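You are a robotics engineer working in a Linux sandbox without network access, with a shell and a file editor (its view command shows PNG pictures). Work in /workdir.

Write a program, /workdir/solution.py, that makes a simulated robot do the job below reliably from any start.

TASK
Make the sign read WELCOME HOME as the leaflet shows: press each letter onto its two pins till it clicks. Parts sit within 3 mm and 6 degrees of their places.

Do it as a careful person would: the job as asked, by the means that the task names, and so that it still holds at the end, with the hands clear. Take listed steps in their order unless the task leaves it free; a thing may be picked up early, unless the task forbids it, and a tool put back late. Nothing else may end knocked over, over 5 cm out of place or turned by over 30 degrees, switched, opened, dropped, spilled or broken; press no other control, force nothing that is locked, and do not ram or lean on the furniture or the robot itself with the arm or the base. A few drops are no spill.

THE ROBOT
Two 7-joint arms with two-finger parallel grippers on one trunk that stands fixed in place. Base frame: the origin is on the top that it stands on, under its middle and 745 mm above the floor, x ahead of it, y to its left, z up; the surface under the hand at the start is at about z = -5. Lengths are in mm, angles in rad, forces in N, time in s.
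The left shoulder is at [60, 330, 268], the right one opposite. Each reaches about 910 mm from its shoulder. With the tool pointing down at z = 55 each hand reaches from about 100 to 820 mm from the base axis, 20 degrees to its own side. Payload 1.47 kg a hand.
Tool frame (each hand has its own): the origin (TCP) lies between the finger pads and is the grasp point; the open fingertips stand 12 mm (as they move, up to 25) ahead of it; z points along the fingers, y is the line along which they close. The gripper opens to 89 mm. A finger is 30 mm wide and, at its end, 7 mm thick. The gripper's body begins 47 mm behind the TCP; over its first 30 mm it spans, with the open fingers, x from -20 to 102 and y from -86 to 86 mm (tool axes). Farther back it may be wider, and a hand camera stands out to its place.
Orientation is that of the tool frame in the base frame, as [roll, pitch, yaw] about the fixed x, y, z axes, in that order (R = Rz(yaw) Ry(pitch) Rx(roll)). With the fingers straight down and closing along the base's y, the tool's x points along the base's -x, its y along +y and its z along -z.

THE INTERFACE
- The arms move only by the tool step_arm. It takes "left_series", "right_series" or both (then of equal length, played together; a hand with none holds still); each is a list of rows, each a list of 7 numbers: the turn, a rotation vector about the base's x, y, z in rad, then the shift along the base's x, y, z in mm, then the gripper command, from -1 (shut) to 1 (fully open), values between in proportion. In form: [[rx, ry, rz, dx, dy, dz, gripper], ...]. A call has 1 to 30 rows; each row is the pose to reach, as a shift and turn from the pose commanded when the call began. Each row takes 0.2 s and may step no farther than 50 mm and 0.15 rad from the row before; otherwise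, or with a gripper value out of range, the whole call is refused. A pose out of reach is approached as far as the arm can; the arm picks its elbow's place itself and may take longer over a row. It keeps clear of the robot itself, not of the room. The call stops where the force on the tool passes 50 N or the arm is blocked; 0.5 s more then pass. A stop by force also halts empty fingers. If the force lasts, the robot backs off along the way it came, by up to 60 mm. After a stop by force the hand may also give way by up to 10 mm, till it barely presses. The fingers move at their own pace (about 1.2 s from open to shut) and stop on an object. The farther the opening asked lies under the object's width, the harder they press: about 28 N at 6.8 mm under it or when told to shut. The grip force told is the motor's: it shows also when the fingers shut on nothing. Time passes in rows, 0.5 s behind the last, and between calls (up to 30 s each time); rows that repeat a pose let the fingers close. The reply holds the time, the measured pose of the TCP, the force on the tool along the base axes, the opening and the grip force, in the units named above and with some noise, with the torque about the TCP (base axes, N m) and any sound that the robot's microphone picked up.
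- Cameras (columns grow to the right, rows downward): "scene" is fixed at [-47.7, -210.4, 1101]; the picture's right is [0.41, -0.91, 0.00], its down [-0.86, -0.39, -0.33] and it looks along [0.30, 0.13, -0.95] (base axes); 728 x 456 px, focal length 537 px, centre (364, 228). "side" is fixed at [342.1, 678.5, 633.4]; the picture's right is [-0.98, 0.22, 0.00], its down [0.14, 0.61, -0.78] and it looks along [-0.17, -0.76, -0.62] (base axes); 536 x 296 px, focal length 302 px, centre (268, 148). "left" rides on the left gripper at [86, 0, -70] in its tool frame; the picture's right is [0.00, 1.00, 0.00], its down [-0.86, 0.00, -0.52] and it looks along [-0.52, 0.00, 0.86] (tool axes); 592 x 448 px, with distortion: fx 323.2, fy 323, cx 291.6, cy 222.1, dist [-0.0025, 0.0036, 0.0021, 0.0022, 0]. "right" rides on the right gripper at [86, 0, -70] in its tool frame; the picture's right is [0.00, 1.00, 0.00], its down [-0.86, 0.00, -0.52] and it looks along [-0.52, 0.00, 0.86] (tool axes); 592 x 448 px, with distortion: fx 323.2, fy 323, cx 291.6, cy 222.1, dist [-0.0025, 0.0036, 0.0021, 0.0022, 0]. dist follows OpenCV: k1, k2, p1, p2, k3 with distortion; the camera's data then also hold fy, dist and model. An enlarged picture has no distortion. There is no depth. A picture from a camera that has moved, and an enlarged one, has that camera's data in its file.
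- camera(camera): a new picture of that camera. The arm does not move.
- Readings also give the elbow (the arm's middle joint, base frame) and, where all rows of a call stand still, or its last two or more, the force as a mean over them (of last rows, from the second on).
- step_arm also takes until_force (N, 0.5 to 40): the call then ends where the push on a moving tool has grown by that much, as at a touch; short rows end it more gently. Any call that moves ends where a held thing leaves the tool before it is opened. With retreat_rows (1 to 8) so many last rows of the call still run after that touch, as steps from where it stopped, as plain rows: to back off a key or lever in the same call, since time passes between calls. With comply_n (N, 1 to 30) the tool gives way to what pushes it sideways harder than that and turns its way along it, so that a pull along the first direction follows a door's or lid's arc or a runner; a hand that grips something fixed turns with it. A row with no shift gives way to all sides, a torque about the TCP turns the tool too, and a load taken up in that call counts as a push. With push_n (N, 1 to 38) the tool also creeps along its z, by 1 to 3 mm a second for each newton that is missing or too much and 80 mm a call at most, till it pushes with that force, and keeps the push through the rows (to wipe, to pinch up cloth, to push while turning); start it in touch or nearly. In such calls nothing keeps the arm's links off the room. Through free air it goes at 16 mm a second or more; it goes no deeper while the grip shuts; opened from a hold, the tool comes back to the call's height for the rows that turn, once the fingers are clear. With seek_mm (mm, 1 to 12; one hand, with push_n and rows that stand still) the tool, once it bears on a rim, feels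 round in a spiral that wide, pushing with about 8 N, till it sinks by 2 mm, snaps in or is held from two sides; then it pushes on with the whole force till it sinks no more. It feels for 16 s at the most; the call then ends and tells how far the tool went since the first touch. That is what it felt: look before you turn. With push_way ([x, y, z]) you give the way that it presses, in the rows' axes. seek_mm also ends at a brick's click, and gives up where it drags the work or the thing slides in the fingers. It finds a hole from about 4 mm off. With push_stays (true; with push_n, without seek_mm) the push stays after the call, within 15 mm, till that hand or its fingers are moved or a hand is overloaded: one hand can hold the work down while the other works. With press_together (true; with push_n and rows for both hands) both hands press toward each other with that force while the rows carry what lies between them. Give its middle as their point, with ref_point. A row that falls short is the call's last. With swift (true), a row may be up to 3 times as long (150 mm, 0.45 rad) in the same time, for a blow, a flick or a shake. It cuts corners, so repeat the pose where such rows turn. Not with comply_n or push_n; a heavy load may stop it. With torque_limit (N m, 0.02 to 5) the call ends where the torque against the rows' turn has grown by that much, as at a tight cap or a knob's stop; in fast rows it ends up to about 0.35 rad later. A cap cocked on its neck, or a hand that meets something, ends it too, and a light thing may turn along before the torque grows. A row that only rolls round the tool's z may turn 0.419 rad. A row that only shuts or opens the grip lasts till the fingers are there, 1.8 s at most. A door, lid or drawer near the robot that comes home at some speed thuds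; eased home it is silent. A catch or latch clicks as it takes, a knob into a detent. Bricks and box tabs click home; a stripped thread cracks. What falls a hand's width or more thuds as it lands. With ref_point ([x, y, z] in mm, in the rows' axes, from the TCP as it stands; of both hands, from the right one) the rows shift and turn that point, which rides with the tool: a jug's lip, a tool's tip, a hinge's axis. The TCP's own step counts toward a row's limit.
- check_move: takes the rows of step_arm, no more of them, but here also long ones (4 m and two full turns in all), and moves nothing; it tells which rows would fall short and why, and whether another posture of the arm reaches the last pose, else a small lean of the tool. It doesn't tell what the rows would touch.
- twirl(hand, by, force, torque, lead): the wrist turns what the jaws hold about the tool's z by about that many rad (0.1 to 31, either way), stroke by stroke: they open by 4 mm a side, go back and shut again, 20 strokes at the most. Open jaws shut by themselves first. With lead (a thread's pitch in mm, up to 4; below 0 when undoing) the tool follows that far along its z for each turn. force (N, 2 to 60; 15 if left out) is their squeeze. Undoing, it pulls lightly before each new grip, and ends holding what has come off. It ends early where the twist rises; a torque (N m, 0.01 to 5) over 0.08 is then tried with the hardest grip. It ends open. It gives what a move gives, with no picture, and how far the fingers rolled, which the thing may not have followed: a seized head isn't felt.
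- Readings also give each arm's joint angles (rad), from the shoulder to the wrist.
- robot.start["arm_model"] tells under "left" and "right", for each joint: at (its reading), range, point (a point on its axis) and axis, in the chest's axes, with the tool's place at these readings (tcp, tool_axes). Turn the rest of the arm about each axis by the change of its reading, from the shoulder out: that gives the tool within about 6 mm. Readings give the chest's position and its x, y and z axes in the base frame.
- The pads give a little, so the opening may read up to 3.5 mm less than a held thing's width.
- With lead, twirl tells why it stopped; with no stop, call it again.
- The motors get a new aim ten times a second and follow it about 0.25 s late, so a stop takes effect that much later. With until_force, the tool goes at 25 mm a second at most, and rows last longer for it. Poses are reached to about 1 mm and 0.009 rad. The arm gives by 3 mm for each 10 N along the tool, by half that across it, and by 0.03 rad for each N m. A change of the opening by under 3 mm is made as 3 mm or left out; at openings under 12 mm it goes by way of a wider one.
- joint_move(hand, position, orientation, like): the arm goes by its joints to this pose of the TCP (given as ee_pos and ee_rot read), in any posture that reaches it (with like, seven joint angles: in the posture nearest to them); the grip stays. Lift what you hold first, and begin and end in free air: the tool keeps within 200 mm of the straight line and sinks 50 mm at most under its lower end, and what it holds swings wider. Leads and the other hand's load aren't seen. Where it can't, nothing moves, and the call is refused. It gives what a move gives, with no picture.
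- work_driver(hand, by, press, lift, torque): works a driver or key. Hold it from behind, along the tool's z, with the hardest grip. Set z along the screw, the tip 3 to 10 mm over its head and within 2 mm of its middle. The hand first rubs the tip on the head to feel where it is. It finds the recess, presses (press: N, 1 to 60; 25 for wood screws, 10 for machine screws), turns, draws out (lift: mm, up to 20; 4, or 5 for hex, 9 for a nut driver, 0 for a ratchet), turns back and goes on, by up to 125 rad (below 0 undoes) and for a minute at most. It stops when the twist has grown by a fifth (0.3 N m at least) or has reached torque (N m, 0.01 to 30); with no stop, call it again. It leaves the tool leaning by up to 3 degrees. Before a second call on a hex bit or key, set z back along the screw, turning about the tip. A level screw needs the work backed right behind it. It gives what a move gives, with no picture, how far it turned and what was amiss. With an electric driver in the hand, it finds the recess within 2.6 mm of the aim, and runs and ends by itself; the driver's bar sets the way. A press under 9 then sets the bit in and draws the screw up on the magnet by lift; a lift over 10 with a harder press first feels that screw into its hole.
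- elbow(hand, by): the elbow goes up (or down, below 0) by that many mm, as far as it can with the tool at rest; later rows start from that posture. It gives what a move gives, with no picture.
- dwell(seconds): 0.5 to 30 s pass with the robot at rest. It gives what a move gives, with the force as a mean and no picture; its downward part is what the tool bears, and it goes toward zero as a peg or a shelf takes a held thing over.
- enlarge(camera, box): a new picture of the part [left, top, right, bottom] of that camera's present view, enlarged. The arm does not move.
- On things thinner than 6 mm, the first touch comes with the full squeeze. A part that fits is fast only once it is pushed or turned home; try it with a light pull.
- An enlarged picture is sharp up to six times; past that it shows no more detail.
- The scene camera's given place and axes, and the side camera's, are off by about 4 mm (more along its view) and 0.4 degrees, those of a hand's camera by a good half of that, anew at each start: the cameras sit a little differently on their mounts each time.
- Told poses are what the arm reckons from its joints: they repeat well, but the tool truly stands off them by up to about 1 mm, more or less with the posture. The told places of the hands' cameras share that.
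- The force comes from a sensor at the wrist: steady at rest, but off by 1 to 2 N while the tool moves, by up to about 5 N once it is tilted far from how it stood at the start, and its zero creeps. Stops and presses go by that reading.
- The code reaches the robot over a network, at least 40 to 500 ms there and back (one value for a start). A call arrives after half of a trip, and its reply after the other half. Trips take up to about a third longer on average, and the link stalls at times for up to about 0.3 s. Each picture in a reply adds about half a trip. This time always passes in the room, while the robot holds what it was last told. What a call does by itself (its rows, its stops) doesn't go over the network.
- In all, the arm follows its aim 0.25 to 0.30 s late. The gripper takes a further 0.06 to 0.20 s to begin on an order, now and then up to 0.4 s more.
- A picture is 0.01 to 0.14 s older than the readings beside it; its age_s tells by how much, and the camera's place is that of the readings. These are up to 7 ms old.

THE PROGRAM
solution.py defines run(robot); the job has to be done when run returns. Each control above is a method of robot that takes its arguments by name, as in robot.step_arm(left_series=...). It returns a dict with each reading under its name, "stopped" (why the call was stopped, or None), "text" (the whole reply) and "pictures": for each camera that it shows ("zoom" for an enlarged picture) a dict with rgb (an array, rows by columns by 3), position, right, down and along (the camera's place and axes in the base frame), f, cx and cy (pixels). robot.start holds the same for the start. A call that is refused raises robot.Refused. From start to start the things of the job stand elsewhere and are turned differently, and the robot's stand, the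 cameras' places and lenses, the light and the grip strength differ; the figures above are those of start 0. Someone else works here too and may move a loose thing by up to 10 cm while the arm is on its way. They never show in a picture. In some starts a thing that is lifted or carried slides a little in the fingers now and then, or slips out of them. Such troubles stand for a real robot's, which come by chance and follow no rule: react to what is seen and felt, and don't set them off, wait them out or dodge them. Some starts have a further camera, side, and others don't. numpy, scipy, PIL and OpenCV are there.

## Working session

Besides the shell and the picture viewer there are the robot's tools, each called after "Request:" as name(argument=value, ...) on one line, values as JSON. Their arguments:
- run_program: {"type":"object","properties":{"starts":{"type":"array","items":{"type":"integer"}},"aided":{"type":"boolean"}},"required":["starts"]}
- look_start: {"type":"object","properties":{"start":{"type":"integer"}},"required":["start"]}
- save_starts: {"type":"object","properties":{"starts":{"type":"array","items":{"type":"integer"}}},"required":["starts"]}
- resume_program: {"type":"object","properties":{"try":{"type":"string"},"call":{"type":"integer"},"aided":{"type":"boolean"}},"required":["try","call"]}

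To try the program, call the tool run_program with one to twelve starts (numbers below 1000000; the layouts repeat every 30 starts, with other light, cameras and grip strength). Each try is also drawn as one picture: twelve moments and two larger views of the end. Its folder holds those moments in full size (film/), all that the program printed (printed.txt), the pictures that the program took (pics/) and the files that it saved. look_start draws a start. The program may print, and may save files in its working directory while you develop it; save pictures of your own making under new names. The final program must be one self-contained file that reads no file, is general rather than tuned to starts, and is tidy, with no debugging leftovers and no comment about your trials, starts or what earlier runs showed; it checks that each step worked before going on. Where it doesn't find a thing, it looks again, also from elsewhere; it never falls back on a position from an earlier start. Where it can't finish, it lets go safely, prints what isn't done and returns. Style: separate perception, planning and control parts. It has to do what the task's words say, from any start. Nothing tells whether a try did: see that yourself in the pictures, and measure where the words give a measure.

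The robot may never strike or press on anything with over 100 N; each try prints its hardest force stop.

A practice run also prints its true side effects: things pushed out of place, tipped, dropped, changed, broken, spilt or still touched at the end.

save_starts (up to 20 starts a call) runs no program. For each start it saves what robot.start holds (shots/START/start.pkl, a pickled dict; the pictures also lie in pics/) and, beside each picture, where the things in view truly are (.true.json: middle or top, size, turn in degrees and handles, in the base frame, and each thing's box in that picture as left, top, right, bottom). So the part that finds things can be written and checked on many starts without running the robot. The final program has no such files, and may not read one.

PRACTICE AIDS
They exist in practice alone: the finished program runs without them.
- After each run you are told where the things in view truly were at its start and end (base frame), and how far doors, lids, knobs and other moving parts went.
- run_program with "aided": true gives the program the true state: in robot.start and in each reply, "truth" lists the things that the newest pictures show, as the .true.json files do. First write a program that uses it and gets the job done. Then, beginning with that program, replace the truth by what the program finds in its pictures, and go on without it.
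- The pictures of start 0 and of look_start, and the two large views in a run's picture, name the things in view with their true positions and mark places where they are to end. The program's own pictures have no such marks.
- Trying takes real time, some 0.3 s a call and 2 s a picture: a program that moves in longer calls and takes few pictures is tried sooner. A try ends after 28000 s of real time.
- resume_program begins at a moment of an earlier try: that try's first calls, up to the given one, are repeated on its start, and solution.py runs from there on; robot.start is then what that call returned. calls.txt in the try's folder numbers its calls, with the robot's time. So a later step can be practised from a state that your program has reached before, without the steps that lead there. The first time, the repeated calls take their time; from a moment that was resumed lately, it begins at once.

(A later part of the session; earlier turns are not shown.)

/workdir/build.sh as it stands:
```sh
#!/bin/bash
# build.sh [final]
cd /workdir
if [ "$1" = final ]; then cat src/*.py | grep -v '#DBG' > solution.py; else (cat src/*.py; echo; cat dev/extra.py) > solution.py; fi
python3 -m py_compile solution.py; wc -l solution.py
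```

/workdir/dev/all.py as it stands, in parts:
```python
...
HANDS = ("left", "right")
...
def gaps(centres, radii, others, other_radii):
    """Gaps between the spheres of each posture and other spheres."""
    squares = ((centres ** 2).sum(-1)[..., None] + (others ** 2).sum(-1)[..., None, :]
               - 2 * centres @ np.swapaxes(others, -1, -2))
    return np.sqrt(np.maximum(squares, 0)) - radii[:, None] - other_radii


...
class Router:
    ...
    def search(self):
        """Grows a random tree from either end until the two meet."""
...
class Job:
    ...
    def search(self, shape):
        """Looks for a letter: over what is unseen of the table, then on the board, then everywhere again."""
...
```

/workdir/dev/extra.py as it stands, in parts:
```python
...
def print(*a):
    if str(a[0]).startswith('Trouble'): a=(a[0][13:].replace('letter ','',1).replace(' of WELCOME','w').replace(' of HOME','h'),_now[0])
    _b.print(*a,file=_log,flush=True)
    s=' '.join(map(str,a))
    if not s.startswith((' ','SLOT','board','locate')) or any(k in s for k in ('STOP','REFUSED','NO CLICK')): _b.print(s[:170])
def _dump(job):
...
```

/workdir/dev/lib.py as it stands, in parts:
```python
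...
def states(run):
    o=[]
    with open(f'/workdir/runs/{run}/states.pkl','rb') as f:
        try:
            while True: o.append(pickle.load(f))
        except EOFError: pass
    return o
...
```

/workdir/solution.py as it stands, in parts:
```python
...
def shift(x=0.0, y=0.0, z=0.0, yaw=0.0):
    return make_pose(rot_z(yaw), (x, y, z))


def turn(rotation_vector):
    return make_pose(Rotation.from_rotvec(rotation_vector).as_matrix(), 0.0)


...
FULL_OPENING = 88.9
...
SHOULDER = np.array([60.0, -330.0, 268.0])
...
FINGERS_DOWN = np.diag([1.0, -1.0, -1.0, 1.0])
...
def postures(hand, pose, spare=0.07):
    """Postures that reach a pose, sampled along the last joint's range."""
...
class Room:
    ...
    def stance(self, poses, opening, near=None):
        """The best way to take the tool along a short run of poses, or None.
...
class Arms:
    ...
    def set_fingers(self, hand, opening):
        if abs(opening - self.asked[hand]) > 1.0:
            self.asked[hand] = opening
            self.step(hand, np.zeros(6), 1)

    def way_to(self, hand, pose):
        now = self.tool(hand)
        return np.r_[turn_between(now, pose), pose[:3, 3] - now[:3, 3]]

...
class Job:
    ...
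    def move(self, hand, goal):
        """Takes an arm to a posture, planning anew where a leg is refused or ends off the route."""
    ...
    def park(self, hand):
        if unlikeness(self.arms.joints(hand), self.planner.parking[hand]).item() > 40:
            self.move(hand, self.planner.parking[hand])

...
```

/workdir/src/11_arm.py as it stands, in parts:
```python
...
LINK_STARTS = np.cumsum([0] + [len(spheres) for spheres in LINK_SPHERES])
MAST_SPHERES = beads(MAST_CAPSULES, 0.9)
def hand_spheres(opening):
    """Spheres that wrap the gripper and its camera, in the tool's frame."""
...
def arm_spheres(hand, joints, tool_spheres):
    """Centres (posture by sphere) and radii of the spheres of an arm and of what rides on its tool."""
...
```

Request:
run_program(starts=[0,1,2,9,13,16])

```text
start 0: the program ran to its end; ended at 1028 s after 617 calls; force stops 0; side effects: none; picture: runs/015_start0/film.png
truly, at the start (base frame, mm): sign board middle [255.0, -132.0, 8.0], turned -99.0 degrees; wooden w letter middle [108.0, -456.0, 3.0], turned -4.0 degrees; wooden e letter middle [95.0, 129.0, 3.0], turned -120.0 degrees; wooden l letter middle [314.0, -415.0, 3.0], turned 153.0 degrees; wooden c letter middle [459.0, 63.0, 3.0], turned 61.0 degrees; wooden o letter middle [10.0, -238.0, 3.0], turned -136.0 degrees; wooden m letter middle [223.0, 164.0, 3.0], turned 166.0 degrees; wooden e letter middle [183.0, -525.0, 3.0], turned -116.0 degrees; wooden h letter middle [308.0, 220.0, 3.0], turned 116.0 degrees; wooden o letter middle [410.0, 273.0, 3.0], turned -96.0 degrees; wooden m letter middle [153.0, -608.0, 3.0], turned -175.0 degrees; wooden e letter middle [486.0, 168.0, 3.0], turned -72.0 degrees; sign leaflet middle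 [495.0, -215.0, 128.0], turned -93.0 degrees
truly, at the end (base frame, mm): sign board middle [255.0, -131.0, 8.0], turned -99.0 degrees; wooden w letter middle [321.0, 22.0, 19.0], turned -99.0 degrees; wooden e letter middle [271.0, -308.0, 19.0], turned -99.0 degrees; wooden l letter middle [305.0, -85.0, 19.0], turned -99.0 degrees; wooden c letter middle [297.0, -137.0, 19.0], turned -99.0 degrees; wooden o letter middle [218.0, -96.0, 19.0], turned -99.0 degrees; wooden m letter middle [280.0, -252.0, 19.0], turned -99.0 degrees; wooden e letter middle [201.0, -211.0, 19.0], turned -99.0 degrees; wooden h letter middle [226.0, -41.0, 19.0], turned -99.0 degrees; wooden o letter middle [289.0, -193.0, 19.0], turned -99.0 degrees; wooden m letter middle [209.0, -155.0, 19.0], turned -99.0 degrees; wooden e letter middle [312.0, -38.0, 19.0], turned -98.0 degrees
.9   2.65 -0.69 -0.43] 0.2164223963091654
  REFUSED [-0.22 -0.57 -0.64  2.76  2.69 -0.91 -0.42] [-0.24 -0.48 -0.7   2.9   2.65 -0.69 -0.43] 0.2164223963091654
  REFUSED [-0.22 -0.55 -0.67  2.81  2.67 -0.83 -0.42] [-0.24 -0.48 -0.7   2.9   2.65 -0.69 -0.43] 0.2164223963091654
  REFUSED [-0.22 -0.55 -0.67  2.81  2.67 -0.83 -0.42] [-0.24 -0.48 -0.7   2.9   2.65 -0.69 -0.43] 0.2164223963091654
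W (1w): the arm does not take the posture asked. 53.9
  REFUSED [-0.32 -0.58 -0.51  2.57  2.79 -1.12  2.  ] [-0.31 -0.46 -0.66  2.89  2.69 -0.67  2.65] 0.21614936820412078
  REFUSED [-0.35 -0.51 -0.56  2.73  2.76 -0.89  2.3 ] [-0.31 -0.46 -0.66  2.89  2.69 -0.67  2.65] 0.21614936820412078
  REFUSED [-0.35 -0.51 -0.56  2.73  2.76 -0.89  2.3 ] [-0.31 -0.46 -0.66  2.89  2.69 -0.67  2.65] 0.21614936820412078
  REFUSED [-0.39 -0.48 -0.56  2.78  2.76 -0.8   2.37] [-0.31 -0.46 -0.66  2.89  2.69 -0.67  2.65] 0.21614936820412078
  REFUSED [-0.39 -0.48 -0.56  2.78  2.76 -0.8   2.37] [-0.31 -0.46 -0.66  2.89  2.69 -0.67  2.65] 0.21614936820412078
W (1w): the arm does not take the posture asked. 62.7
  STOP short [  3.29  -3.01 -23.72] time_s: 518.2
left_ee_pos: [151.7, 562.9, 300.1]
left_ee_rot: [-3.14, -0.002, 1.199]
left_wrist_force: [0.2, -0.4, 0.1]
left_torque: [
O (2h): the fingers did not get hold of it. 519.3
  STOP short [  2.84  -3.09 -22.71] time_s: 532.6
left_ee_pos: [151.7, 562.9, 300.1]
left_ee_rot: [-3.14, -0.002, 1.199]
left_wrist_force: [0.0, -0.1, -0.2]
left_torque: 
O (2h): the fingers did not get hold of it. 533.6
  REFUSED [ 0.56  0.13  1.04  2.75  2.75 -0.85 -2.57] [ 0.69  0.17  1.1   2.74  2.76 -0.87 -2.58] 0.13363693398952423
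  REFUSED [ 0.56  0.13  1.04  2.75  2.75 -0.85 -2.57] [ 0.72  0.19  1.12  2.75  2.73 -0.87 -2.57] 0.13320105530904003
  REFUSED [ 0.95  0.48  1.46  2.66  2.62 -0.93 -2.56] [ 1.53 -0.73  1.36  2.45  2.4  -1.56 -2.32] 0.28798207386855074
  REFUSED [ 1.7  -0.31  1.3   2.06  2.09 -1.29 -1.64] [ 1.69 -0.87  0.84  2.29  1.59 -1.56 -1.79] 0.3582592785999959
M (3h): its pins were not where they had been. 764.6
M (3h): its pins were not where they had been. 789.9
M (3h): its pins were not where they had been. 815.6
  REFUSED [-1.32 -0.35  0.46  2.82  0.09  0.82  2.65] [ 0.5  -0.42 -0.04  2.9   0.14  0.82 -2.63] 0.3398764363264433
  STOP 915.4 stopped (right hand): the held thing left the tool; the commanded pose is now the measured one
E (4h): it slipped out of the fingers. 915.4
RESULT 11 11 1023.7
The sign reads WELCOME HOME.
real 1540 cpu 143

start 1: the program ran to its end; ended at 1311 s after 739 calls; force stops 0; side effects: none; picture: runs/015_start1/film.png
truly, at the start (base frame, mm): sign board middle [335.0, 244.0, 12.0], turned 99.0 degrees; wooden w letter middle [143.0, 28.0, 7.0], turned -136.0 degrees; wooden l letter middle [229.0, -113.0, 7.0], turned -166.0 degrees; wooden c letter middle [562.0, 572.0, 7.0], turned -52.0 degrees; wooden o letter middle [119.0, -64.0, 7.0], turned 126.0 degrees; wooden m letter middle [139.0, 222.0, 7.0], turned 169.0 degrees; wooden e letter middle [359.0, -203.0, 7.0], turned -28.0 degrees; wooden h letter middle [287.0, 625.0, 7.0], turned -172.0 degrees; wooden o letter middle [371.0, 537.0, 7.0], turned -139.0 degrees; wooden m letter middle [469.0, -178.0, 7.0], turned 20.0 degrees; wooden e letter middle [93.0, 477.0, 7.0], turned 16.0 degrees; sign leaflet middle [608.0, 174.0, 132.0], turned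 -89.0 degrees
truly, at the end (base frame, mm): sign board middle [334.0, 244.0, 12.0], turned 100.0 degrees; wooden w letter middle [320.0, 79.0, 24.0], turned 99.0 degrees; wooden e letter middle [152.0, 365.0, 7.0], turned -12.0 degrees; wooden l letter middle [302.0, 185.0, 24.0], turned 100.0 degrees; wooden c letter middle [293.0, 236.0, 24.0], turned 100.0 degrees; wooden o letter middle [381.0, 222.0, 24.0], turned -80.0 degrees; wooden m letter middle [371.0, 281.0, 24.0], turned 100.0 degrees; wooden e letter middle [310.0, 138.0, 24.0], turned 100.0 degrees; wooden h letter middle [390.0, 168.0, 24.0], turned -80.0 degrees; wooden o letter middle [283.0, 293.0, 24.0], turned -80.0 degrees; wooden m letter middle [273.0, 352.0, 24.0], turned 100.0 degrees; wooden e letter middle [264.0, 407.0, 24.0], turned 100.0 degrees
7  2.87  2.66 -0.85  1.41] [ 0.37 -0.61 -0.51  3.    2.71 -0.74  1.62] 0.24051792593974508
E (4h): the arm does not take the posture asked. 1146.4
  REFUSED [-1.2   0.26  1.32  2.65  2.67 -1.01 -2.18] [-1.42  0.41  1.57  2.73  2.63 -0.92 -2.7 ] 0.13539575565511414
  REFUSED [-1.35  0.39  1.51  2.71  2.61 -0.97 -2.47] [-1.42  0.41  1.57  2.73  2.63 -0.92 -2.7 ] 0.13539575565511414
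  REFUSED [-1.35  0.39  1.51  2.71  2.61 -0.97 -2.47] [-1.42  0.41  1.57  2.73  2.63 -0.92 -2.7 ] 0.13539575565511414
  REFUSED [-1.35  0.39  1.51  2.71  2.61 -0.97 -2.47] [-1.42  0.41  1.57  2.73  2.63 -0.92 -2.7 ] 0.13539575565511414
  REFUSED [-1.38  0.45  1.55  2.72  2.58 -0.97 -2.49] [-1.42  0.41  1.57  2.73  2.63 -0.92 -2.7 ] 0.13539575565511414
E (4h): the arm does not take the posture asked. 1167.7
E (4h): the arm falls short of a pose. 1197.4
  STOP short [ -1.78  -9.43 -21.18] time_s: 1214.4
left_ee_pos: [158.5, 393.2, 52.5]
left_ee_rot: [-3.138, 0.396, 1.361]
left_wrist_force: [-1.2, 0.7, -1.2]
left_torque: 
E (4h): the fingers did not get hold of it. 1215.7
E (4h): the arm falls short of a pose. 1248.8
  REFUSED [ 0.85 -0.48 -0.82  2.9   2.12 -0.83 -2.45] [ 1.07 -0.51 -0.96  2.9   2.59 -0.84 -2.7 ] 0.18711941070376503
  REFUSED [ 0.94 -0.49 -0.87  2.91  2.28 -0.84 -2.52] [ 1.07 -0.51 -0.96  2.9   2.59 -0.84 -2.7 ] 0.18711941070376503
  REFUSED [ 1.   -0.51 -0.91  2.91  2.38 -0.84 -2.57] [ 1.07 -0.51 -0.96  2.9   2.59 -0.84 -2.7 ] 0.18711941070376503
  REFUSED [ 1.04 -0.53 -0.94  2.91  2.44 -0.85 -2.6 ] [ 1.07 -0.51 -0.96  2.9   2.59 -0.84 -2.7 ] 0.18711941070376503
  REFUSED [ 1.07 -0.53 -0.95  2.91  2.48 -0.86 -2.62] [ 1.07 -0.51 -0.96  2.9   2.59 -0.84 -2.7 ] 0.18711941070376503
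E (4h): the arm does not take the posture asked. 1281.9
  REFUSED [ 1.07 -0.53 -0.95  2.91  2.48 -0.86 -2.62] [ 0.49 -0.56 -1.02  2.86  2.71 -0.78 -1.88] 0.18843865897241063
  REFUSED [ 1.07 -0.53 -0.95  2.91  2.48 -0.86 -2.62] [ 0.87 -0.54 -0.98  2.89  2.56 -0.83 -2.36] 0.19327680750371296
  REFUSED [ 1.07 -0.53 -0.95  2.91  2.48 -0.86 -2.62] [ 0.87 -0.54 -0.98  2.89  2.56 -0.83 -2.36] 0.19327680750371296
  REFUSED [ 1.01 -0.55 -0.97  2.91  2.5  -0.86 -2.5 ] [ 0.87 -0.54 -0.98  2.89  2.56 -0.83 -2.36] 0.19327680750371296
  REFUSED [ 1.01 -0.55 -0.97  2.91  2.5  -0.86 -2.5 ] [ 0.95 -0.55 -0.98  2.9   2.52 -0.85 -2.43] 0.19621741946364765
E (4h): the arm does not take the posture asked. 1290.9
RESULT 10 10 1307.4
Not clicked on: E (letter 4 of HOME) (no further try is left).
real 1706 cpu 189

start 2: the program ran to its end; ended at 862 s after 445 calls; force stops 0; side effects: none; picture: runs/015_start2/film.png
truly, at the start (base frame, mm): sign board middle [338.0, -63.0, 9.0], turned -84.0 degrees; wooden w letter middle [684.0, -403.0, 4.0], turned 167.0 degrees; wooden e letter middle [75.0, 199.0, 4.0], turned 27.0 degrees; wooden l letter middle [305.0, -335.0, 4.0], turned -164.0 degrees; wooden c letter middle [215.0, 329.0, 4.0], turned -13.0 degrees; wooden o letter middle [461.0, -342.0, 4.0], turned 95.0 degrees; wooden m letter middle [92.0, 87.0, 4.0], turned 26.0 degrees; wooden e letter middle [490.0, -552.0, 4.0], turned -38.0 degrees; wooden h letter middle [450.0, 270.0, 4.0], turned -2.0 degrees; wooden o letter middle [447.0, 389.0, 4.0], turned -36.0 degrees; wooden m letter middle [270.0, -467.0, 4.0], turned -54.0 degrees; wooden e letter middle [281.0, 391.0, 4.0], turned 105.0 degrees; sign leaflet middle [586.0, -132.0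, 129.0], turned -83.0 degrees
truly, at the end (base frame, mm): sign board middle [338.0, -63.0, 9.0], turned -84.0 degrees; wooden w letter middle [364.0, 102.0, 20.0], turned -84.0 degrees; wooden e letter middle [305.0, -153.0, 20.0], turned -84.0 degrees; wooden l letter middle [375.0, -6.0, 20.0], turned -84.0 degrees; wooden c letter middle [380.0, -58.0, 20.0], turned -84.0 degrees; wooden o letter middle [294.0, -38.0, 20.0], turned 96.0 degrees; wooden m letter middle [392.0, -174.0, 20.0], turned -84.0 degrees; wooden e letter middle [370.0, 42.0, 20.0], turned -84.0 degrees; wooden h letter middle [288.0, 17.0, 20.0], turned -84.0 degrees; wooden o letter middle [386.0, -114.0, 20.0], turned 96.0 degrees; wooden m letter middle [300.0, -97.0, 20.0], turned -84.0 degrees; wooden e letter middle [397.0, -230.0, 20.0], turned -84.0 degrees
E (4h): the arm falls short of a pose. 705.2
  REFUSED [ 2.31 -0.6  -0.44  2.64  2.83 -1.08  1.32] [ 2.38 -0.46 -0.61  2.92  2.7  -0.65  2.65] 0.21943660201252374
  REFUSED [ 2.31 -0.6  -0.44  2.64  2.83 -1.08  1.32] [ 2.38 -0.46 -0.61  2.92  2.7  -0.65  2.65] 0.21943660201252374
  REFUSED [ 2.27 -0.51 -0.47  2.77  2.81 -0.85  1.91] [ 2.38 -0.46 -0.61  2.92  2.7  -0.65  2.65] 0.21943660201252374
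  REFUSED [ 2.27 -0.51 -0.47  2.77  2.81 -0.85  1.91] [ 2.38 -0.46 -0.61  2.92  2.7  -0.65  2.65] 0.21943660201252374
  REFUSED [ 2.28 -0.46 -0.52  2.84  2.78 -0.74  2.24] [ 2.38 -0.46 -0.61  2.92  2.7  -0.65  2.65] 0.21943660201252374
E (4h): the arm does not take the posture asked. 723.0
  STOP short [  3.08   1.6  -15.77] time_s: 741.0
left_ee_pos: [64.7, 194.3, 39.9]
left_ee_rot: [-3.141, -0.199, 0.47]
left_wrist_force: [-0.3, 0.0, 0.2]
left_torque: [-0
E (4h): the fingers did not get hold of it. 742.4
  STOP short [  2.91   1.54 -14.46] time_s: 758.7
left_ee_pos: [64.3, 194.5, 38.4]
left_ee_rot: [3.14, 0.201, -2.674]
left_wrist_force: [-0.1, -0.3, 0.4]
left_torque: [0.
E (4h): the fingers did not get hold of it. 760.1
  REFUSED [ 2.46 -0.65 -0.52  2.63  2.77 -1.13 -0.45] [ 2.47 -0.5  -0.67  2.92  2.65 -0.69 -0.43] 0.2205578731836977
  REFUSED [ 2.44 -0.57 -0.58  2.77  2.72 -0.9  -0.46] [ 2.47 -0.5  -0.67  2.92  2.65 -0.69 -0.43] 0.2205578731836977
  REFUSED [ 2.44 -0.57 -0.58  2.77  2.72 -0.9  -0.46] [ 2.47 -0.5  -0.67  2.92  2.65 -0.69 -0.43] 0.2205578731836977
  REFUSED [ 2.44 -0.57 -0.58  2.77  2.72 -0.9  -0.46] [ 2.47 -0.5  -0.67  2.92  2.65 -0.69 -0.43] 0.2205578731836977
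  REFUSED [ 2.43 -0.53 -0.61  2.85  2.7  -0.79 -0.46] [ 2.47 -0.5  -0.67  2.92  2.65 -0.69 -0.43] 0.2205578731836977
E (4h): the arm does not take the posture asked. 777.3
  REFUSED [ 2.43 -0.53 -0.61  2.85  2.7  -0.79 -0.46] [ 2.47 -0.49 -0.68  2.92  2.65 -0.67 -0.43] 0.21678890830404932
  REFUSED [ 2.43 -0.53 -0.61  2.85  2.7  -0.79 -0.46] [ 2.47 -0.49 -0.68  2.92  2.65 -0.67 -0.43] 0.21678890830404932
  REFUSED [ 2.43 -0.53 -0.61  2.85  2.7  -0.79 -0.46] [ 2.47 -0.49 -0.68  2.92  2.65 -0.67 -0.43] 0.21678890830404932
  REFUSED [ 2.43 -0.53 -0.61  2.85  2.7  -0.79 -0.46] [ 2.47 -0.49 -0.68  2.92  2.65 -0.67 -0.43] 0.21678890830404932
  REFUSED [ 2.43 -0.53 -0.61  2.85  2.7  -0.79 -0.46] [ 2.47 -0.49 -0.68  2.92  2.65 -0.67 -0.43] 0.21678890830404932
E (4h): the arm does not take the posture asked. 786.0
RESULT 11 11 856.5
The sign reads WELCOME HOME.
real 1191 cpu 105

start 9: the program ran to its end; ended at 811 s after 383 calls; force stops 0; side effects: none; picture: runs/015_start9/film.png
truly, at the start (base frame, mm): sign board middle [310.0, -119.0, 3.0], turned -47.0 degrees; wooden w letter middle [453.0, -464.0, -2.0], turned 144.0 degrees; wooden e letter middle [-129.0, -120.0, -2.0], turned -85.0 degrees; wooden l letter middle [557.0, -254.0, -2.0], turned -74.0 degrees; wooden c letter middle [257.0, 174.0, -2.0], turned 69.0 degrees; wooden o letter middle [642.0, -336.0, -2.0], turned 133.0 degrees; wooden m letter middle [135.0, 180.0, -2.0], turned -3.0 degrees; wooden e letter middle [309.0, -430.0, -2.0], turned -121.0 degrees; wooden h letter middle [299.0, 243.0, -2.0], turned -136.0 degrees; wooden o letter middle [104.0, 47.0, -2.0], turned -44.0 degrees; wooden m letter middle [732.0, -353.0, -2.0], turned 38.0 degrees; wooden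 e letter middle [6.0, -112.0, -2.0], turned -72.0 degrees; sign leaflet middle [498.0, 44.0, 123.0], turned -45.0 degrees
truly, at the end (base frame, mm): sign board middle [310.0, -119.0, 3.0], turned -48.0 degrees; wooden w letter middle [232.0, 28.0, 14.0], turned -48.0 degrees; wooden e letter middle [273.0, -16.0, 14.0], turned -47.0 degrees; wooden l letter middle [305.0, -52.0, 14.0], turned -47.0 degrees; wooden c letter middle [340.0, -90.0, 14.0], turned -47.0 degrees; wooden o letter middle [379.0, -132.0, 14.0], turned 132.0 degrees; wooden m letter middle [299.0, -170.0, 14.0], turned -48.0 degrees; wooden e letter middle [457.0, -218.0, 14.0], turned -48.0 degrees; wooden h letter middle [222.0, -85.0, 14.0], turned 132.0 degrees; wooden o letter middle [259.0, -126.0, 14.0], turned -47.0 degrees; wooden m letter middle [419.0, -176.0, 14.0], turned -48.0 degrees; wooden e letter middle [337.0, -211.0, 14.0], turned -48.0 degrees; sign leaflet middle [498.0, 44.0, 123.0], turned -45.0 degrees
  REFUSED [ 2.72 -0.54  0.5   2.31  0.14  0.88 -0.36] [ 2.37 -1.19 -0.22  2.29  0.45  0.59 -0.96] 0.3845257235919418
  REFUSED [ 2.72 -0.54  0.5   2.31  0.14  0.88 -0.36] [ 2.56 -1.11  0.19  2.31  0.13  0.67  0.12] 0.39562587216915324
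M (3h): its pins were not where they had been. 507.4
M (3h): its pins were not where they had been. 526.2
M (3h): its pins were not where they had been. 545.3
M (3h): no free way for the arm. 607.6
M (3h): no free way for the arm. 607.6
M (3h): no free way for the arm. 607.6
M (3h): no free way for the arm. 657.5
M (3h): no free way for the arm. 657.5
RESULT 10 10 733.1
RESULT 11 11 806.3
The sign reads WELCOME HOME.
real 1286 cpu 172

start 13: the program ran to its end; ended at 1789 s after 896 calls; force stops 0; side effects: none; picture: runs/015_start13/film.png
truly, at the start (base frame, mm): sign board middle [215.0, -18.0, 11.0], turned -88.0 degrees; wooden w letter middle [266.0, -441.0, 6.0], turned 46.0 degrees; wooden e letter middle [181.0, 340.0, 6.0], turned -100.0 degrees; wooden l letter middle [366.0, -142.0, 6.0], turned 91.0 degrees; wooden c letter middle [182.0, 428.0, 6.0], turned 96.0 degrees; wooden m letter middle [70.0, -152.0, 6.0], turned 20.0 degrees; wooden e letter middle [-37.0, -220.0, 6.0], turned -158.0 degrees; wooden h letter middle [400.0, 392.0, 6.0], turned -24.0 degrees; wooden o letter middle [260.0, 286.0, 6.0], turned 12.0 degrees; wooden m letter middle [235.0, -325.0, 6.0], turned -146.0 degrees; wooden e letter middle [173.0, 252.0, 6.0], turned 168.0 degrees; sign leaflet middle [500.0, -18.0, 131.0], turned -88.0 degrees
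truly, at the end (base frame, mm): sign board middle [215.0, -17.0, 11.0], turned -88.0 degrees; wooden w letter middle [253.0, 145.0, 23.0], turned -89.0 degrees; wooden e letter middle [181.0, 340.0, 6.0], turned -100.0 degrees; wooden l letter middle [256.0, 37.0, 23.0], turned -88.0 degrees; wooden c letter middle [257.0, -15.0, 23.0], turned -88.0 degrees; wooden o letter middle [173.0, 11.0, 23.0], turned 92.0 degrees; wooden m letter middle [261.0, -132.0, 23.0], turned -88.0 degrees; wooden e letter middle [176.0, -105.0, 23.0], turned -88.0 degrees; wooden h letter middle [171.0, 66.0, 23.0], turned 92.0 degrees; wooden o letter middle [259.0, -72.0, 23.0], turned -88.0 degrees; wooden m letter middle [174.0, -49.0, 23.0], turned -88.0 degrees; wooden e letter middle [254.0, 85.0, 23.0], turned -89.0 degrees
] [ 1.4  -0.29  0.22  2.89 -2.72 -0.66 -2.28] 0.2621544861883578
E (4h): the arm does not take the posture asked. 1307.5
RESULT 10 10 1447.9
E (7w): it does not show from over it. 1474.3
E (7w): it does not show from over it. 1484.9
E (7w): it does not show from over it. 1544.4
E (7w): it does not show from over it. 1579.6
  REFUSED [-0.65 -0.28  0.11  2.83 -1.82 -0.72 -0.16] [-1.13 -0.25  0.43  2.85 -2.78 -0.71  0.37] 0.25338194039586154
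  REFUSED [-0.94 -0.26  0.29  2.85 -2.44 -0.71  0.18] [-1.13 -0.25  0.43  2.85 -2.78 -0.71  0.37] 0.25338194039586154
  REFUSED [-0.94 -0.26  0.29  2.85 -2.44 -0.71  0.18] [-1.13 -0.25  0.43  2.85 -2.78 -0.71  0.37] 0.25338194039586154
  REFUSED [-1.   -0.25  0.32  2.85 -2.62 -0.7   0.28] [-1.13 -0.25  0.43  2.85 -2.78 -0.71  0.37] 0.25338194039586154
  REFUSED [-1.   -0.25  0.32  2.85 -2.62 -0.7   0.28] [-1.13 -0.25  0.43  2.85 -2.78 -0.71  0.37] 0.25338194039586154
E (7w): the arm does not take the posture asked. 1612.9
  REFUSED [-0.93 -0.62  0.23  2.29 -2.76 -1.58  0.64] [-0.97 -0.23  0.3   2.85 -2.82 -0.7  -2.7 ] 0.2748872494978644
  REFUSED [-0.91 -0.42  0.23  2.57 -2.81 -1.13 -1.01] [-0.97 -0.23  0.3   2.85 -2.82 -0.7  -2.7 ] 0.2748872494978644
  REFUSED [-0.91 -0.42  0.23  2.57 -2.81 -1.13 -1.01] [-0.97 -0.23  0.3   2.85 -2.82 -0.7  -2.7 ] 0.2748872494978644
  REFUSED [-0.96 -0.33  0.29  2.71 -2.81 -0.91 -1.86] [-0.97 -0.23  0.3   2.85 -2.82 -0.7  -2.7 ] 0.2748872494978644
  REFUSED [-0.96 -0.33  0.29  2.71 -2.81 -0.91 -1.86] [-0.97 -0.23  0.3   2.85 -2.82 -0.7  -2.7 ] 0.2748872494978644
E (7w): the arm does not take the posture asked. 1628.2
E (7w): it does not show from over it. 1681.8
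E (7w): it does not show from over it. 1715.0
E (7w): it does not show from over it. 1724.3
  REFUSED [-0.67 -0.29  0.13  2.85 -1.83 -0.72 -0.16] [-1.13 -0.25  0.43  2.85 -2.78 -0.71  0.37] 0.25338194039586154
  REFUSED [-0.91 -0.26  0.27  2.85 -2.46 -0.7   0.2 ] [-1.13 -0.25  0.43  2.85 -2.78 -0.71  0.37] 0.25338194039586154
  REFUSED [-0.91 -0.26  0.27  2.85 -2.46 -0.7   0.2 ] [-1.13 -0.25  0.43  2.85 -2.78 -0.71  0.37] 0.25338194039586154
  REFUSED [-0.96 -0.26  0.3   2.85 -2.63 -0.7   0.31] [-1.13 -0.25  0.43  2.85 -2.78 -0.71  0.37] 0.25338194039586154
  REFUSED [-0.96 -0.26  0.3   2.85 -2.63 -0.7   0.31] [-1.13 -0.25  0.43  2.85 -2.78 -0.71  0.37] 0.25338194039586154
E (7w): the arm does not take the posture asked. 1759.7
RESULT 10 10 1783.0
Not clicked on: E (letter 7 of WELCOME) (no further try is left).
real 2350 cpu 405

start 16: the program ran to its end; ended at 918 s after 377 calls; force stops 0; side effects: none; picture: runs/015_start16/film.png
truly, at the start (base frame, mm): sign board middle [293.0, -57.0, 12.0], turned 95.0 degrees; wooden w letter middle [236.0, -558.0, 7.0], turned 121.0 degrees; wooden e letter middle [26.0, 155.0, 7.0], turned -101.0 degrees; wooden l letter middle [377.0, -518.0, 7.0], turned 76.0 degrees; wooden c letter middle [421.0, 221.0, 7.0], turned 148.0 degrees; wooden o letter middle [154.0, -417.0, 7.0], turned -42.0 degrees; wooden m letter middle [567.0, 289.0, 7.0], turned -109.0 degrees; wooden e letter middle [667.0, -383.0, 7.0], turned 89.0 degrees; wooden h letter middle [292.0, 218.0, 7.0], turned -6.0 degrees; wooden o letter middle [458.0, 419.0, 7.0], turned -87.0 degrees; wooden m letter middle [461.0, -126.0, 7.0], turned 159.0 degrees; wooden e letter middle [377.0, 320.0, 7.0], turned 80.0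 degrees; sign leaflet middle [611.0, -48.0, 132.0], turned -87.0 degrees
truly, at the end (base frame, mm): sign board middle [293.0, -57.0, 12.0], turned 95.0 degrees; wooden w letter middle [266.0, -222.0, 24.0], turned 95.0 degrees; wooden e letter middle [236.0, 110.0, 24.0], turned 95.0 degrees; wooden l letter middle [256.0, -114.0, 24.0], turned 95.0 degrees; wooden c letter middle [251.0, -62.0, 24.0], turned 95.0 degrees; wooden o letter middle [338.0, -83.0, 24.0], turned 95.0 degrees; wooden m letter middle [241.0, 54.0, 24.0], turned 95.0 degrees; wooden e letter middle [327.0, 33.0, 24.0], turned 95.0 degrees; wooden h letter middle [343.0, -138.0, 24.0], turned 95.0 degrees; wooden o letter middle [246.0, -5.0, 24.0], turned -85.0 degrees; wooden m letter middle [332.0, -23.0, 24.0], turned 95.0 degrees; wooden e letter middle [261.0, -162.0, 24.0], turned 95.0 degrees
  STOP 280.0 stopped (left hand): the held thing left the tool; the commanded pose is now the measured one
O (5w): it slipped out of the fingers. 280.0
  STOP 390.1 stopped in row 4 (right hand): the held thing left the tool; the commanded pose is now the measured one
M (6w): it slipped out of the fingers. 390.1
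M (6w): its pins are out of reach. 394.2
M (6w): its pins are out of reach. 394.2
M (6w): its pins are out of reach. 394.2
M (6w): its pins are out of reach. 394.2
M (6w): its pins are out of reach. 394.2
M (6w): its pins are out of reach. 394.2
M (6w): its pins are out of reach. 394.2
M (6w): its pins are out of reach. 394.2
M (6w): its pins are out of reach. 394.2
  STOP short [  0.26  -0.03 -12.  ] time_s: 570.7
left_ee_pos: [151.1, 562.9, 299.5]
left_ee_rot: [-3.14, 0.002, 1.199]
left_wrist_force: [0.5, 0.4, 0.3]
left_torque: [-0
O (2h): the fingers did not get hold of it. 572.4
O (2h): the arm falls short of a pose. 583.6
RESULT 10 10 837.0
RESULT 11 11 910.9
The sign reads WELCOME HOME.
real 1333 cpu 168
```

```bash
cd /workdir && grep -h -A28 "STOP short" runs/015_start0/log.txt | head -32 | cut -c1-400; grep -h -A24 "STOP short" runs/015_start*/log.txt | grep -v "^left_\|^right_\|^chest\|^   jm\|^ pick\|^--" | cut -c1-400
```

```text
  STOP short [  3.29  -3.01 -23.72] time_s: 518.2
left_ee_pos: [151.7, 562.9, 300.1]
left_ee_rot: [-3.14, -0.002, 1.199]
left_wrist_force: [0.2, -0.4, 0.1]
left_torque: [0.03, 0.04, -0.01]
left_grip_width: 0.0
left_finger_force: 22.3
left_joint angles: [-1.162, -0.806, -0.021, 2.491, -0.017, 1.456, 0.024]
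left_elbow: [-11.1, 169.9, 509.1]
right_ee_pos: [4.2, -233.9, 47.6]
right_ee_rot: [3.138, 0.195, 2.337]
right_wrist_force: [-0.5, 0.3, -0.6]
right_torque: [-0.04, -0.07, 0.0]
right_grip_width: 57.4
right_finger_force: 0.1
right_joint angles: [-2.552, -0.501, -1.269, 2.902, 2.457, -0.738, -2.34]
right_elbow: [138.1, -218.0, 532.0]
right hand out of reach, approached as far as the arm can: row 2 (row 2: the arm would meet the robot's body; short by 5.0 mm and 0.0 rad)
right joints allow a turn about the tool's z of: [1.047, 0.0]
chest position: [-0.1, 0.1, 268.0]
chest axes: [[1.0, 0.0, 0.0], [0.0, 1.0, 0.0], [0.0, 0.0, 1.0]]
O (2h): the fingers did not get hold of it. 519.3
 pick [   9.11 -238.61   10.56] 44 right 1 lean 0.2 play 14.0 cost 11.7 6.1
   jm right [   0. -229.   77.] [-2.72 -0.52 -1.1   2.85  2.58 -0.84 -2.48] off 26.0 dq 0.1 t 530.0
  seen [   9.25 -238.7    10.57] 0.98 0.002
  STOP short [  2.84  -3.09 -22.71] time_s: 532.6
left_ee_pos: [151.7, 562.9, 300.1]
left_ee_rot: [-3.14, -0.002, 1.199]
left_wrist_force: [0.0, -0.1, -0.2]
left_torque: [0.0, 0.01, -0.02]
left_grip_width: 0.0
left_finger_force: 22.9
  STOP short [  3.29  -3.01 -23.72] time_s: 518.2
right hand out of reach, approached as far as the arm can: row 2 (row 2: the arm would meet the robot's body; short by 5.0 mm and 0.0 rad)
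right joints allow a turn about the tool's z of: [1.047, 0.0]
O (2h): the fingers did not get hold of it. 519.3
  seen [   9.25 -238.7    10.57] 0.98 0.002
  STOP short [  2.84  -3.09 -22.71] time_s: 532.6
right hand out of reach, approached as far as the arm can: row 2 (row 2: the arm would meet the robot's body; short by 5.0 mm and 0.0 rad)
right joints allow a turn about the tool's z of: [1.047, 0.0]
O (2h): the fingers did not get hold of it. 533.6
  STOP short [ -1.78  -9.43 -21.18] time_s: 1214.4
left hand out of reach, approached as far as the arm can: row 2 (row 2: the arm would meet the robot's body; short by 5.0 mm and 0.0 rad)
left joints allow a turn about the tool's z of: [1.396, 0.0]
E (4h): the fingers did not get hold of it. 1215.7
  STOP short [ -3.46  -4.52 -25.86] time_s: 736.7
right joints allow a turn about the tool's z of: [1.571, -1.047]
stops so far: 1
stopped in row 2 (right hand): the force on the tool changed by as much as was asked (hand on the robot's body); the commanded pose now lies on the row's line, as far along as the tool got
E (7w): the arm falls short of a pose. 741.2
  STOP short [  0.26  -0.03 -12.  ] time_s: 570.7
right hand out of reach, approached as far as the arm can: row 5 (row 5: the arm would meet the robot's body; short by 5.0 mm and 0.0 rad)
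right joints allow a turn about the tool's z of: [0.0, 0.0]
O (2h): the fingers did not get hold of it. 572.4
  seen [ 152.84 -416.66   14.61] 1.0 0.006
  STOP short [  3.08   1.6  -15.77] time_s: 741.0
left hand out of reach, approached as far as the arm can: row 4 (row 4: the arm would meet the robot's body; short by 5.0 mm and 0.0 rad)
left joints allow a turn about the tool's z of: [0.0, -0.349]
E (4h): the fingers did not get hold of it. 742.4
  STOP short [  2.91   1.54 -14.46] time_s: 758.7
left hand out of reach, approached as far as the arm can: row 4 (row 4: the arm would meet the robot's body; short by 4.0 mm and 0.0 rad)
left joints allow a turn about the tool's z of: [0.0, -0.349]
E (4h): the fingers did not get hold of it. 760.1
```

```bash
cd /workdir/dev && cat > t20.py <<'E'
from lib import *
import re
def arr(s): return np.array([float(x) for x in s.replace(',',' ').split()])
names=['base','l1','l2','l3','l4','l5','l6','hand']
def desc(q,op):
    hs=hand_spheres(op);c,r=arm_spheres('right',q[None],hs);c=c[0];o=[]
    E=list(LINK_STARTS)+[len(c)]
    for a in range(6):
        for b in range(max(a+2,4),8):
            if (a,b) in((2,4),(3,5),(4,6)):continue
            g=gaps(c[None,E[b]:E[b+1]],r[E[b]:E[b+1]],c[None,E[a]:E[a+1]],r[E[a]:E[a+1]])[0];i,j=np.unravel_index(g.argmin(),g.shape)
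            o.append((g.min(),f'{names[a]}{j}-{names[b]}{hs[i,:3].round() if b==7 else i} {g.min():.0f} z{c[E[b]+i,2]:.0f}'))
    g=gaps(c[None,E[2]:],r[E[2]:],MAST_SPHERES[:,:3],MAST_SPHERES[:,3])[0];i,j=np.unravel_index(g.argmin(),g.shape);o.append((g.min(),f'mast{j}-{i+E[2]} {g.min():.0f}'))
    return ' | '.join(x[1] for x in sorted(o)[:3])
seen=set()
for run in sorted(glob.glob('../runs/015*')):
    txt=open(run+'/log.txt').read();S=states(run[8:])
    for m in re.finditer(r'STOP short.*?chest axes',txt,re.S):
        b=m.group(0);h=re.search(r'(left|right) joints allow',b).group(1);q=arr(re.search(h+r'_joint angles: \[(.*?)\]',b).group(1));op=float(re.search(h+r'_grip_width: (\S+)',b).group(1))
        print('short',run[-7:],q,op,desc(q,op))
    for m in re.finditer(r'REFUSED \[(.*?)\] \[(.*?)\]',txt):
        a,q=arr(m.group(1)),arr(m.group(2))
        if m.group(2) in seen: continue
        seen.add(m.group(2));op=[s['asked'][h] for s in S for h in HANDS if abs(s['q'][h]-a).max()<.011][0]
        print('refus',run[-7:],q,op,desc(q,op))
E
python3 t20.py
```

```text
short _start0 [-2.55 -0.5  -1.27  2.9   2.46 -0.74 -2.34] 57.4 base4-hand[ -44.   -8. -100.] 22 z154 | l10-hand[ -44.   -8. -100.] 24 z154 | l57-hand[   0.  -40. -165.] 47 z209
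short _start0 [-2.56 -0.5  -1.27  2.9   2.48 -0.74 -2.37] 57.4 base4-hand[ -44.   -8. -100.] 21 z156 | l10-hand[ -44.   -8. -100.] 23 z156 | l57-hand[   0.  -40. -165.] 47 z211
refus _start0 [-0.24 -0.47 -0.71  2.9   2.64 -0.67 -0.43] 64.5 base3-hand[  0.  57. -52.] 26 z126 | l10-hand[  0.  57. -52.] 37 z126 | l14-l67 45 z257
refus _start0 [-0.28 -0.46 -0.68  2.9   2.67 -0.66  2.67] 64.5 base3-hand[  0. -57. -52.] 25 z126 | l10-hand[  0. -57. -52.] 36 z126 | l14-l66 44 z280
refus _start0 [-0.24 -0.48 -0.7   2.9   2.65 -0.69 -0.43] 64.5 base3-hand[  0.  57. -52.] 24 z129 | l10-hand[  0.  57. -52.] 33 z129 | l14-l67 44 z260
refus _start0 [-0.31 -0.46 -0.66  2.89  2.69 -0.67  2.65] 64.5 base3-hand[  0. -57. -52.] 27 z130 | l10-hand[  0. -57. -52.] 36 z130 | l14-l67 45 z260
refus _start0 [ 0.69  0.17  1.1   2.74  2.76 -0.87 -2.58] 57.4 base1-hand[-12. -32.  18.] 21 z61 | mast14-50 27 | l10-hand[ -44.   -8. -100.] 30 z183
refus _start0 [ 0.72  0.19  1.12  2.75  2.73 -0.87 -2.57] 57.4 base1-hand[-12. -32.  18.] 19 z59 | mast13-51 23 | l10-hand[ -44.   -8. -100.] 28 z181
refus _start0 [ 1.53 -0.73  1.36  2.45  2.4  -1.56 -2.32] 0.0 l52-hand[   0.    0. -160.] 31 z410 | l49-hand[   0.    0. -160.] 51 z410 | l23-hand[ -44.   -8. -122.] 63 z389
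refus _start0 [ 1.69 -0.87  0.84  2.29  1.59 -1.56 -1.79] 0.0 l52-hand[   0.    0. -160.] 31 z585 | l49-hand[   0.   40. -165.] 47 z591 | l24-l52 130 z502
refus _start0 [ 0.5  -0.42 -0.04  2.9   0.14  0.82 -2.63] 0.0 l57-hand[   0.  -40. -165.] 50 z241 | l27-l50 87 z452 | l14-l55 111 z368
short _start1 [ 0.33  0.55 -1.49  2.8  -2.38 -0.92  2.58] 42.8 base1-hand[-12.  25.  20.] 35 z39 | l10-hand[ -44.    8. -100.] 45 z162 | l57-hand[   0.    0. -160.] 52 z200
refus _start1 [ 0.51 -0.57 -1.01  2.86  2.7  -0.78 -1.83] 49.4 base3-hand[  0.  50. -49.] 31 z129 | l11-hand[ -44.    8. -100.] 31 z188 | l14-l67 46 z260
refus _start1 [ 1.09 -0.49 -0.96  2.89  2.61 -0.84 -2.7 ] 49.4 l11-hand[ -44.   -8. -100.] 18 z187 | base4-hand[ -44.   -8. -100.] 26 z187 | l14-l67 42 z259
refus _start1 [ 0.95 -0.55 -0.98  2.89  2.58 -0.83 -2.39] 49.4 l10-hand[ -44.   -8. -100.] 20 z184 | base4-hand[ -44.   -8. -100.] 27 z184 | l14-l67 44 z259
refus _start1 [ 0.5  -0.57 -1.    2.86  2.7  -0.79 -1.83] 49.4 l11-hand[ -44.    8. -100.] 30 z189 | base3-hand[  0.  50. -49.] 31 z131 | l14-l67 46 z261
refus _start1 [-1.31 -0.24  0.41  2.84 -2.87 -0.73  0.22] 49.4 l10-hand[ 92.   0. -83.] 15 z181 | l20-hand[ 92.   0. -83.] 19 z181 | base4-hand[ 92.   0. -83.] 21 z181
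refus _start1 [ 0.37 -0.61 -0.51  3.    2.71 -0.74  1.62] 42.4 l10-hand[   0.  -18. -102.] 10 z184 | l14-l67 11 z264 | base3-hand[  0. -46. -48.] 12 z130
refus _start1 [ 0.38 -0.62 -0.52  3.    2.7  -0.74 -1.5 ] 49.4 l10-hand[   0.   18. -102.] 11 z184 | base3-hand[  0.  50. -49.] 11 z130 | l14-l67 11 z264
refus _start1 [ 0.37 -0.6  -0.51  3.    2.71 -0.72  1.62] 49.4 l10-hand[   0.  -18. -102.] 11 z181 | base3-hand[  0. -50. -49.] 11 z128 | l14-l67 12 z262
refus _start1 [ 0.38 -0.61 -0.52  3.    2.7  -0.73 -1.5 ] 49.4 l10-hand[   0.   18. -102.] 11 z182 | base3-hand[  0.  50. -49.] 11 z129 | l14-l67 12 z263
refus _start1 [ 1.15 -0.57 -0.98  2.91  2.54 -0.89 -2.6 ] 49.4 l11-hand[ -44.   -8. -100.] 17 z189 | base4-hand[ -44.   -8. -100.] 26 z189 | l14-l67 40 z261
refus _start1 [-1.42  0.41  1.57  2.73  2.63 -0.92 -2.7 ] 42.4 l20-hand[ -44.   -8. -122.] 16 z207 | l20-l67 24 z245 | base1-hand[-12. -25.  20.] 34 z64
refus _start1 [ 1.07 -0.51 -0.96  2.9   2.59 -0.84 -2.7 ] 49.4 l11-hand[ -44.   -8. -100.] 18 z185 | base4-hand[ -44.   -8. -100.] 25 z185 | l14-l67 40 z258
refus _start1 [ 0.49 -0.56 -1.02  2.86  2.71 -0.78 -1.88] 49.4 l11-hand[ -44.    8. -100.] 28 z188 | base3-hand[  0.  50. -49.] 30 z128 | l14-l67 46 z259
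refus _start1 [ 0.87 -0.54 -0.98  2.89  2.56 -0.83 -2.36] 49.4 l10-hand[ -44.   -8. -100.] 22 z183 | base4-hand[ -44.   -8. -100.] 29 z183 | l14-l67 46 z258
refus _start1 [ 0.95 -0.55 -0.98  2.9   2.52 -0.85 -2.43] 49.4 l10-hand[ -44.   -8. -100.] 23 z183 | base4-hand[ -44.   -8. -100.] 29 z183 | l14-l67 45 z258
short start13 [ 1.3  -0.16  0.36  2.88 -2.68 -0.55  0.85] 62.6 base3-hand[  0. -56. -51.] 24 z104 | l20-l66 33 z254 | l20-hand[   0.  -40. -165.] 37 z215
refus start13 [-1.88  0.46 -2.42  2.89 -2.66 -0.67  1.15] 63.4 base3-hand[  0. -57. -52.] 24 z127 | l10-hand[  0. -57. -52.] 34 z127 | l14-l67 47 z257
refus start13 [-2.71 -0.7  -0.91  2.94  2.39 -0.83 -0.18] 63.4 base3-hand[  0.  57. -52.] 26 z130 | l10-hand[  0.  57. -52.] 35 z130 | l14-l67 46 z260
refus start13 [ 1.39 -0.3   0.24  2.89 -2.71 -0.66 -2.28] 63.4 base3-hand[  0.  57. -52.] 21 z129 | l16-hand[   0.   40. -165.] 29 z240 | l20-hand[   0.   40. -165.] 31 z240
refus start13 [-1.85  0.46 -2.44  2.88 -2.67 -0.68  1.17] 63.4 base3-hand[  0. -57. -52.] 27 z130 | l10-hand[  0. -57. -52.] 35 z130 | l57-hand[   0.   40. -165.] 48 z243
refus start13 [ 1.39 -0.31  0.23  2.89 -2.72 -0.67  0.87] 63.4 base3-hand[  0. -57. -52.] 20 z131 | l16-hand[   0.  -40. -165.] 28 z242 | l20-hand[   0.  -40. -165.] 30 z242
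refus start13 [ 1.21 -0.3   0.11  2.9  -2.68 -0.68  0.91] 63.4 base4-hand[  0. -57. -52.] 25 z135 | l16-hand[   0.  -40. -165.] 28 z244 | l20-hand[   0.  -40. -165.] 32 z244
refus start13 [ 1.38 -0.31  0.25  2.89 -2.71 -0.67 -2.28] 63.4 base3-hand[  0.  57. -52.] 20 z131 | l16-hand[   0.   40. -165.] 28 z242 | l20-hand[   0.   40. -165.] 29 z242
refus start13 [ 1.35 -0.3   0.26  2.9  -2.7  -0.66  0.85] 56.4 base3-hand[  0. -53. -50.] 21 z126 | l16-hand[   0.  -40. -165.] 26 z239 | l20-hand[   0.  -40. -165.] 27 z239
refus start13 [ 1.4  -0.29  0.22  2.89 -2.72 -0.66 -2.28] 56.4 base3-hand[  0.  53. -50.] 22 z127 | l16-hand[   0.   40. -165.] 29 z240 | l20-hand[   0.   40. -165.] 32 z240
refus start13 [-1.13 -0.25  0.43  2.85 -2.78 -0.71  0.37] 49.4 base3-hand[  0. -50. -49.] 25 z126 | l20-l67 28 z257 | l20-hand[   0.    0. -160.] 30 z235
refus start13 [-0.97 -0.23  0.3   2.85 -2.82 -0.7  -2.7 ] 49.4 base3-hand[  0.  50. -49.] 22 z126 | l20-hand[ -44.    8. -122.] 30 z206 | l10-hand[  0.  50. -49.] 33 z126
short start16 [ 0.27 -0.32 -0.76  2.96  2.65 -0.47 -2.42] 63.3 base4-hand[ -44.   -8. -100.] 20 z137 | l10-hand[ -44.   -8. -122.] 21 z159 | l14-l65 32 z266
short _start2 [ 2.58 -0.04 -0.64  2.83  2.82 -0.53 -0.43] 63.7 base2-hand[  0.  57. -52.] 29 z90 | mast14-51 44 | l10-hand[   0.   18. -102.] 50 z140
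short _start2 [ 2.23 -0.03 -0.3   2.82  2.85 -0.52  2.67] 63.7 base2-hand[  0. -57. -52.] 29 z89 | mast14-51 42 | l10-hand[   0.  -18. -102.] 52 z139
refus _start2 [ 2.38 -0.46 -0.61  2.92  2.7  -0.65  2.65] 63.4 base3-hand[  0. -57. -52.] 19 z125 | l10-hand[  0. -57. -52.] 32 z125 | l14-l66 37 z279
refus _start2 [ 2.47 -0.5  -0.67  2.92  2.65 -0.69 -0.43] 63.4 base3-hand[  0.  57. -52.] 20 z128 | l10-hand[  0.  57. -52.] 30 z128 | l14-l67 38 z259
refus _start2 [ 2.47 -0.49 -0.68  2.92  2.65 -0.67 -0.43] 63.4 base3-hand[  0.  57. -52.] 21 z125 | l10-hand[  0.  57. -52.] 33 z125 | l14-l66 39 z280
refus _start9 [ 2.37 -1.19 -0.22  2.29  0.45  0.59 -0.96] 0.0 mast38-65 27 | l57-hand[   0.    0. -160.] 53 z702 | l29-l50 164 z573
refus _start9 [ 2.56 -1.11  0.19  2.31  0.13  0.67  0.12] 0.0 l57-hand[   0.    0. -160.] 53 z682 | mast38-110 137 | l29-l50 163 z583
```

```bash
cd /workdir/dev && sed -i "s/for k in ('STOP','REFUSED','NO CLICK')): _b.print(s\[:170\])/for k in ('NO CLICK','hand on','arm on')): _b.print(s[:130])/" extra.py && cat > e7.py <<'E'
def run(robot):
    import re
    job=Job(robot);arms=job.arms
    for h in HANDS: job.park(h)
    res=[]
    def probe(hand,base,az,z,yaw,lean,r0=215,dr=5,tag=''):
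        poses=[shift(*base,0,az)@shift(r0-dr*k,0,z)@turn((0,lean,0))@shift(yaw=yaw)@FINGERS_DOWN for k in range(29)]
        poses=[shift(z=60)@poses[0]]+poses
        g=2*arms.asked[hand]/FULL_OPENING-1
        try: r=robot.check_move(**{hand+'_series':[[*map(float,arms.way_to(hand,p)),min(g,1)] for p in poses]})
        except robot.Refused as e: print(' ref',e);return
        t=[l for l in r['text'].split('\n') if 'row' in l]
        print(' probe',tag,hand,az,z,round(yaw,2),lean,arms.asked[hand],' / '.join(t)[:260])
        res.append((tag,hand,base,az,z,yaw,lean,arms.asked[hand],poses,r['text']))
    B=SHOULDER[:2]
    room=job.planner.room('right')
    for yaw in (0,np.pi/2,np.pi*.9):
        P=shift(*B,0)@shift(220,0,130,yaw)@FINGERS_DOWN;q=postures('right',P);q=q[(abs(q[:,4])>2.5)&(abs(q[:,2])<1)]
        q=q[(abs(q[:,2])+abs(abs(q[:,4])-2.75)).argmin()];job.move('right',q)
        for op in (63,20):
            arms.set_fingers('right',op)
            for z in (20,70,120): probe('right',B,0,z,yaw,0,tag='flip')
    job.park('right')
    for yaw in (0,.5,np.pi*.9):
        st=room.stance([shift(*B,0)@shift(260,0,130,yaw)@FINGERS_DOWN],63);job.move('right',st.joints);arms.set_fingers('right',63)
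        for lean in (0,.2,.4,.6,.8):
            for z in (20,70): probe('right',B,0,z,yaw,lean,r0=250-100*lean,dr=5,tag='norm')
    job.park('right')
    room=job.planner.room('left')
    for yaw in (0,np.pi/2,np.pi):
        st=room.stance([shift(*B,0,.7)@shift(260,0,130,yaw)@FINGERS_DOWN],63)
        if not st: continue
        job.move('left',st.joints)
        for op in (63,20):
            arms.set_fingers('left',op)
            for z in (20,70): probe('left',B,.7,z,yaw,0,tag='other')
    _pk.dump(res,open('res.pkl','wb'))
E
cd .. && ./build.sh && cat dev/e7.py >> solution.py
```

```text
1974 solution.py
```

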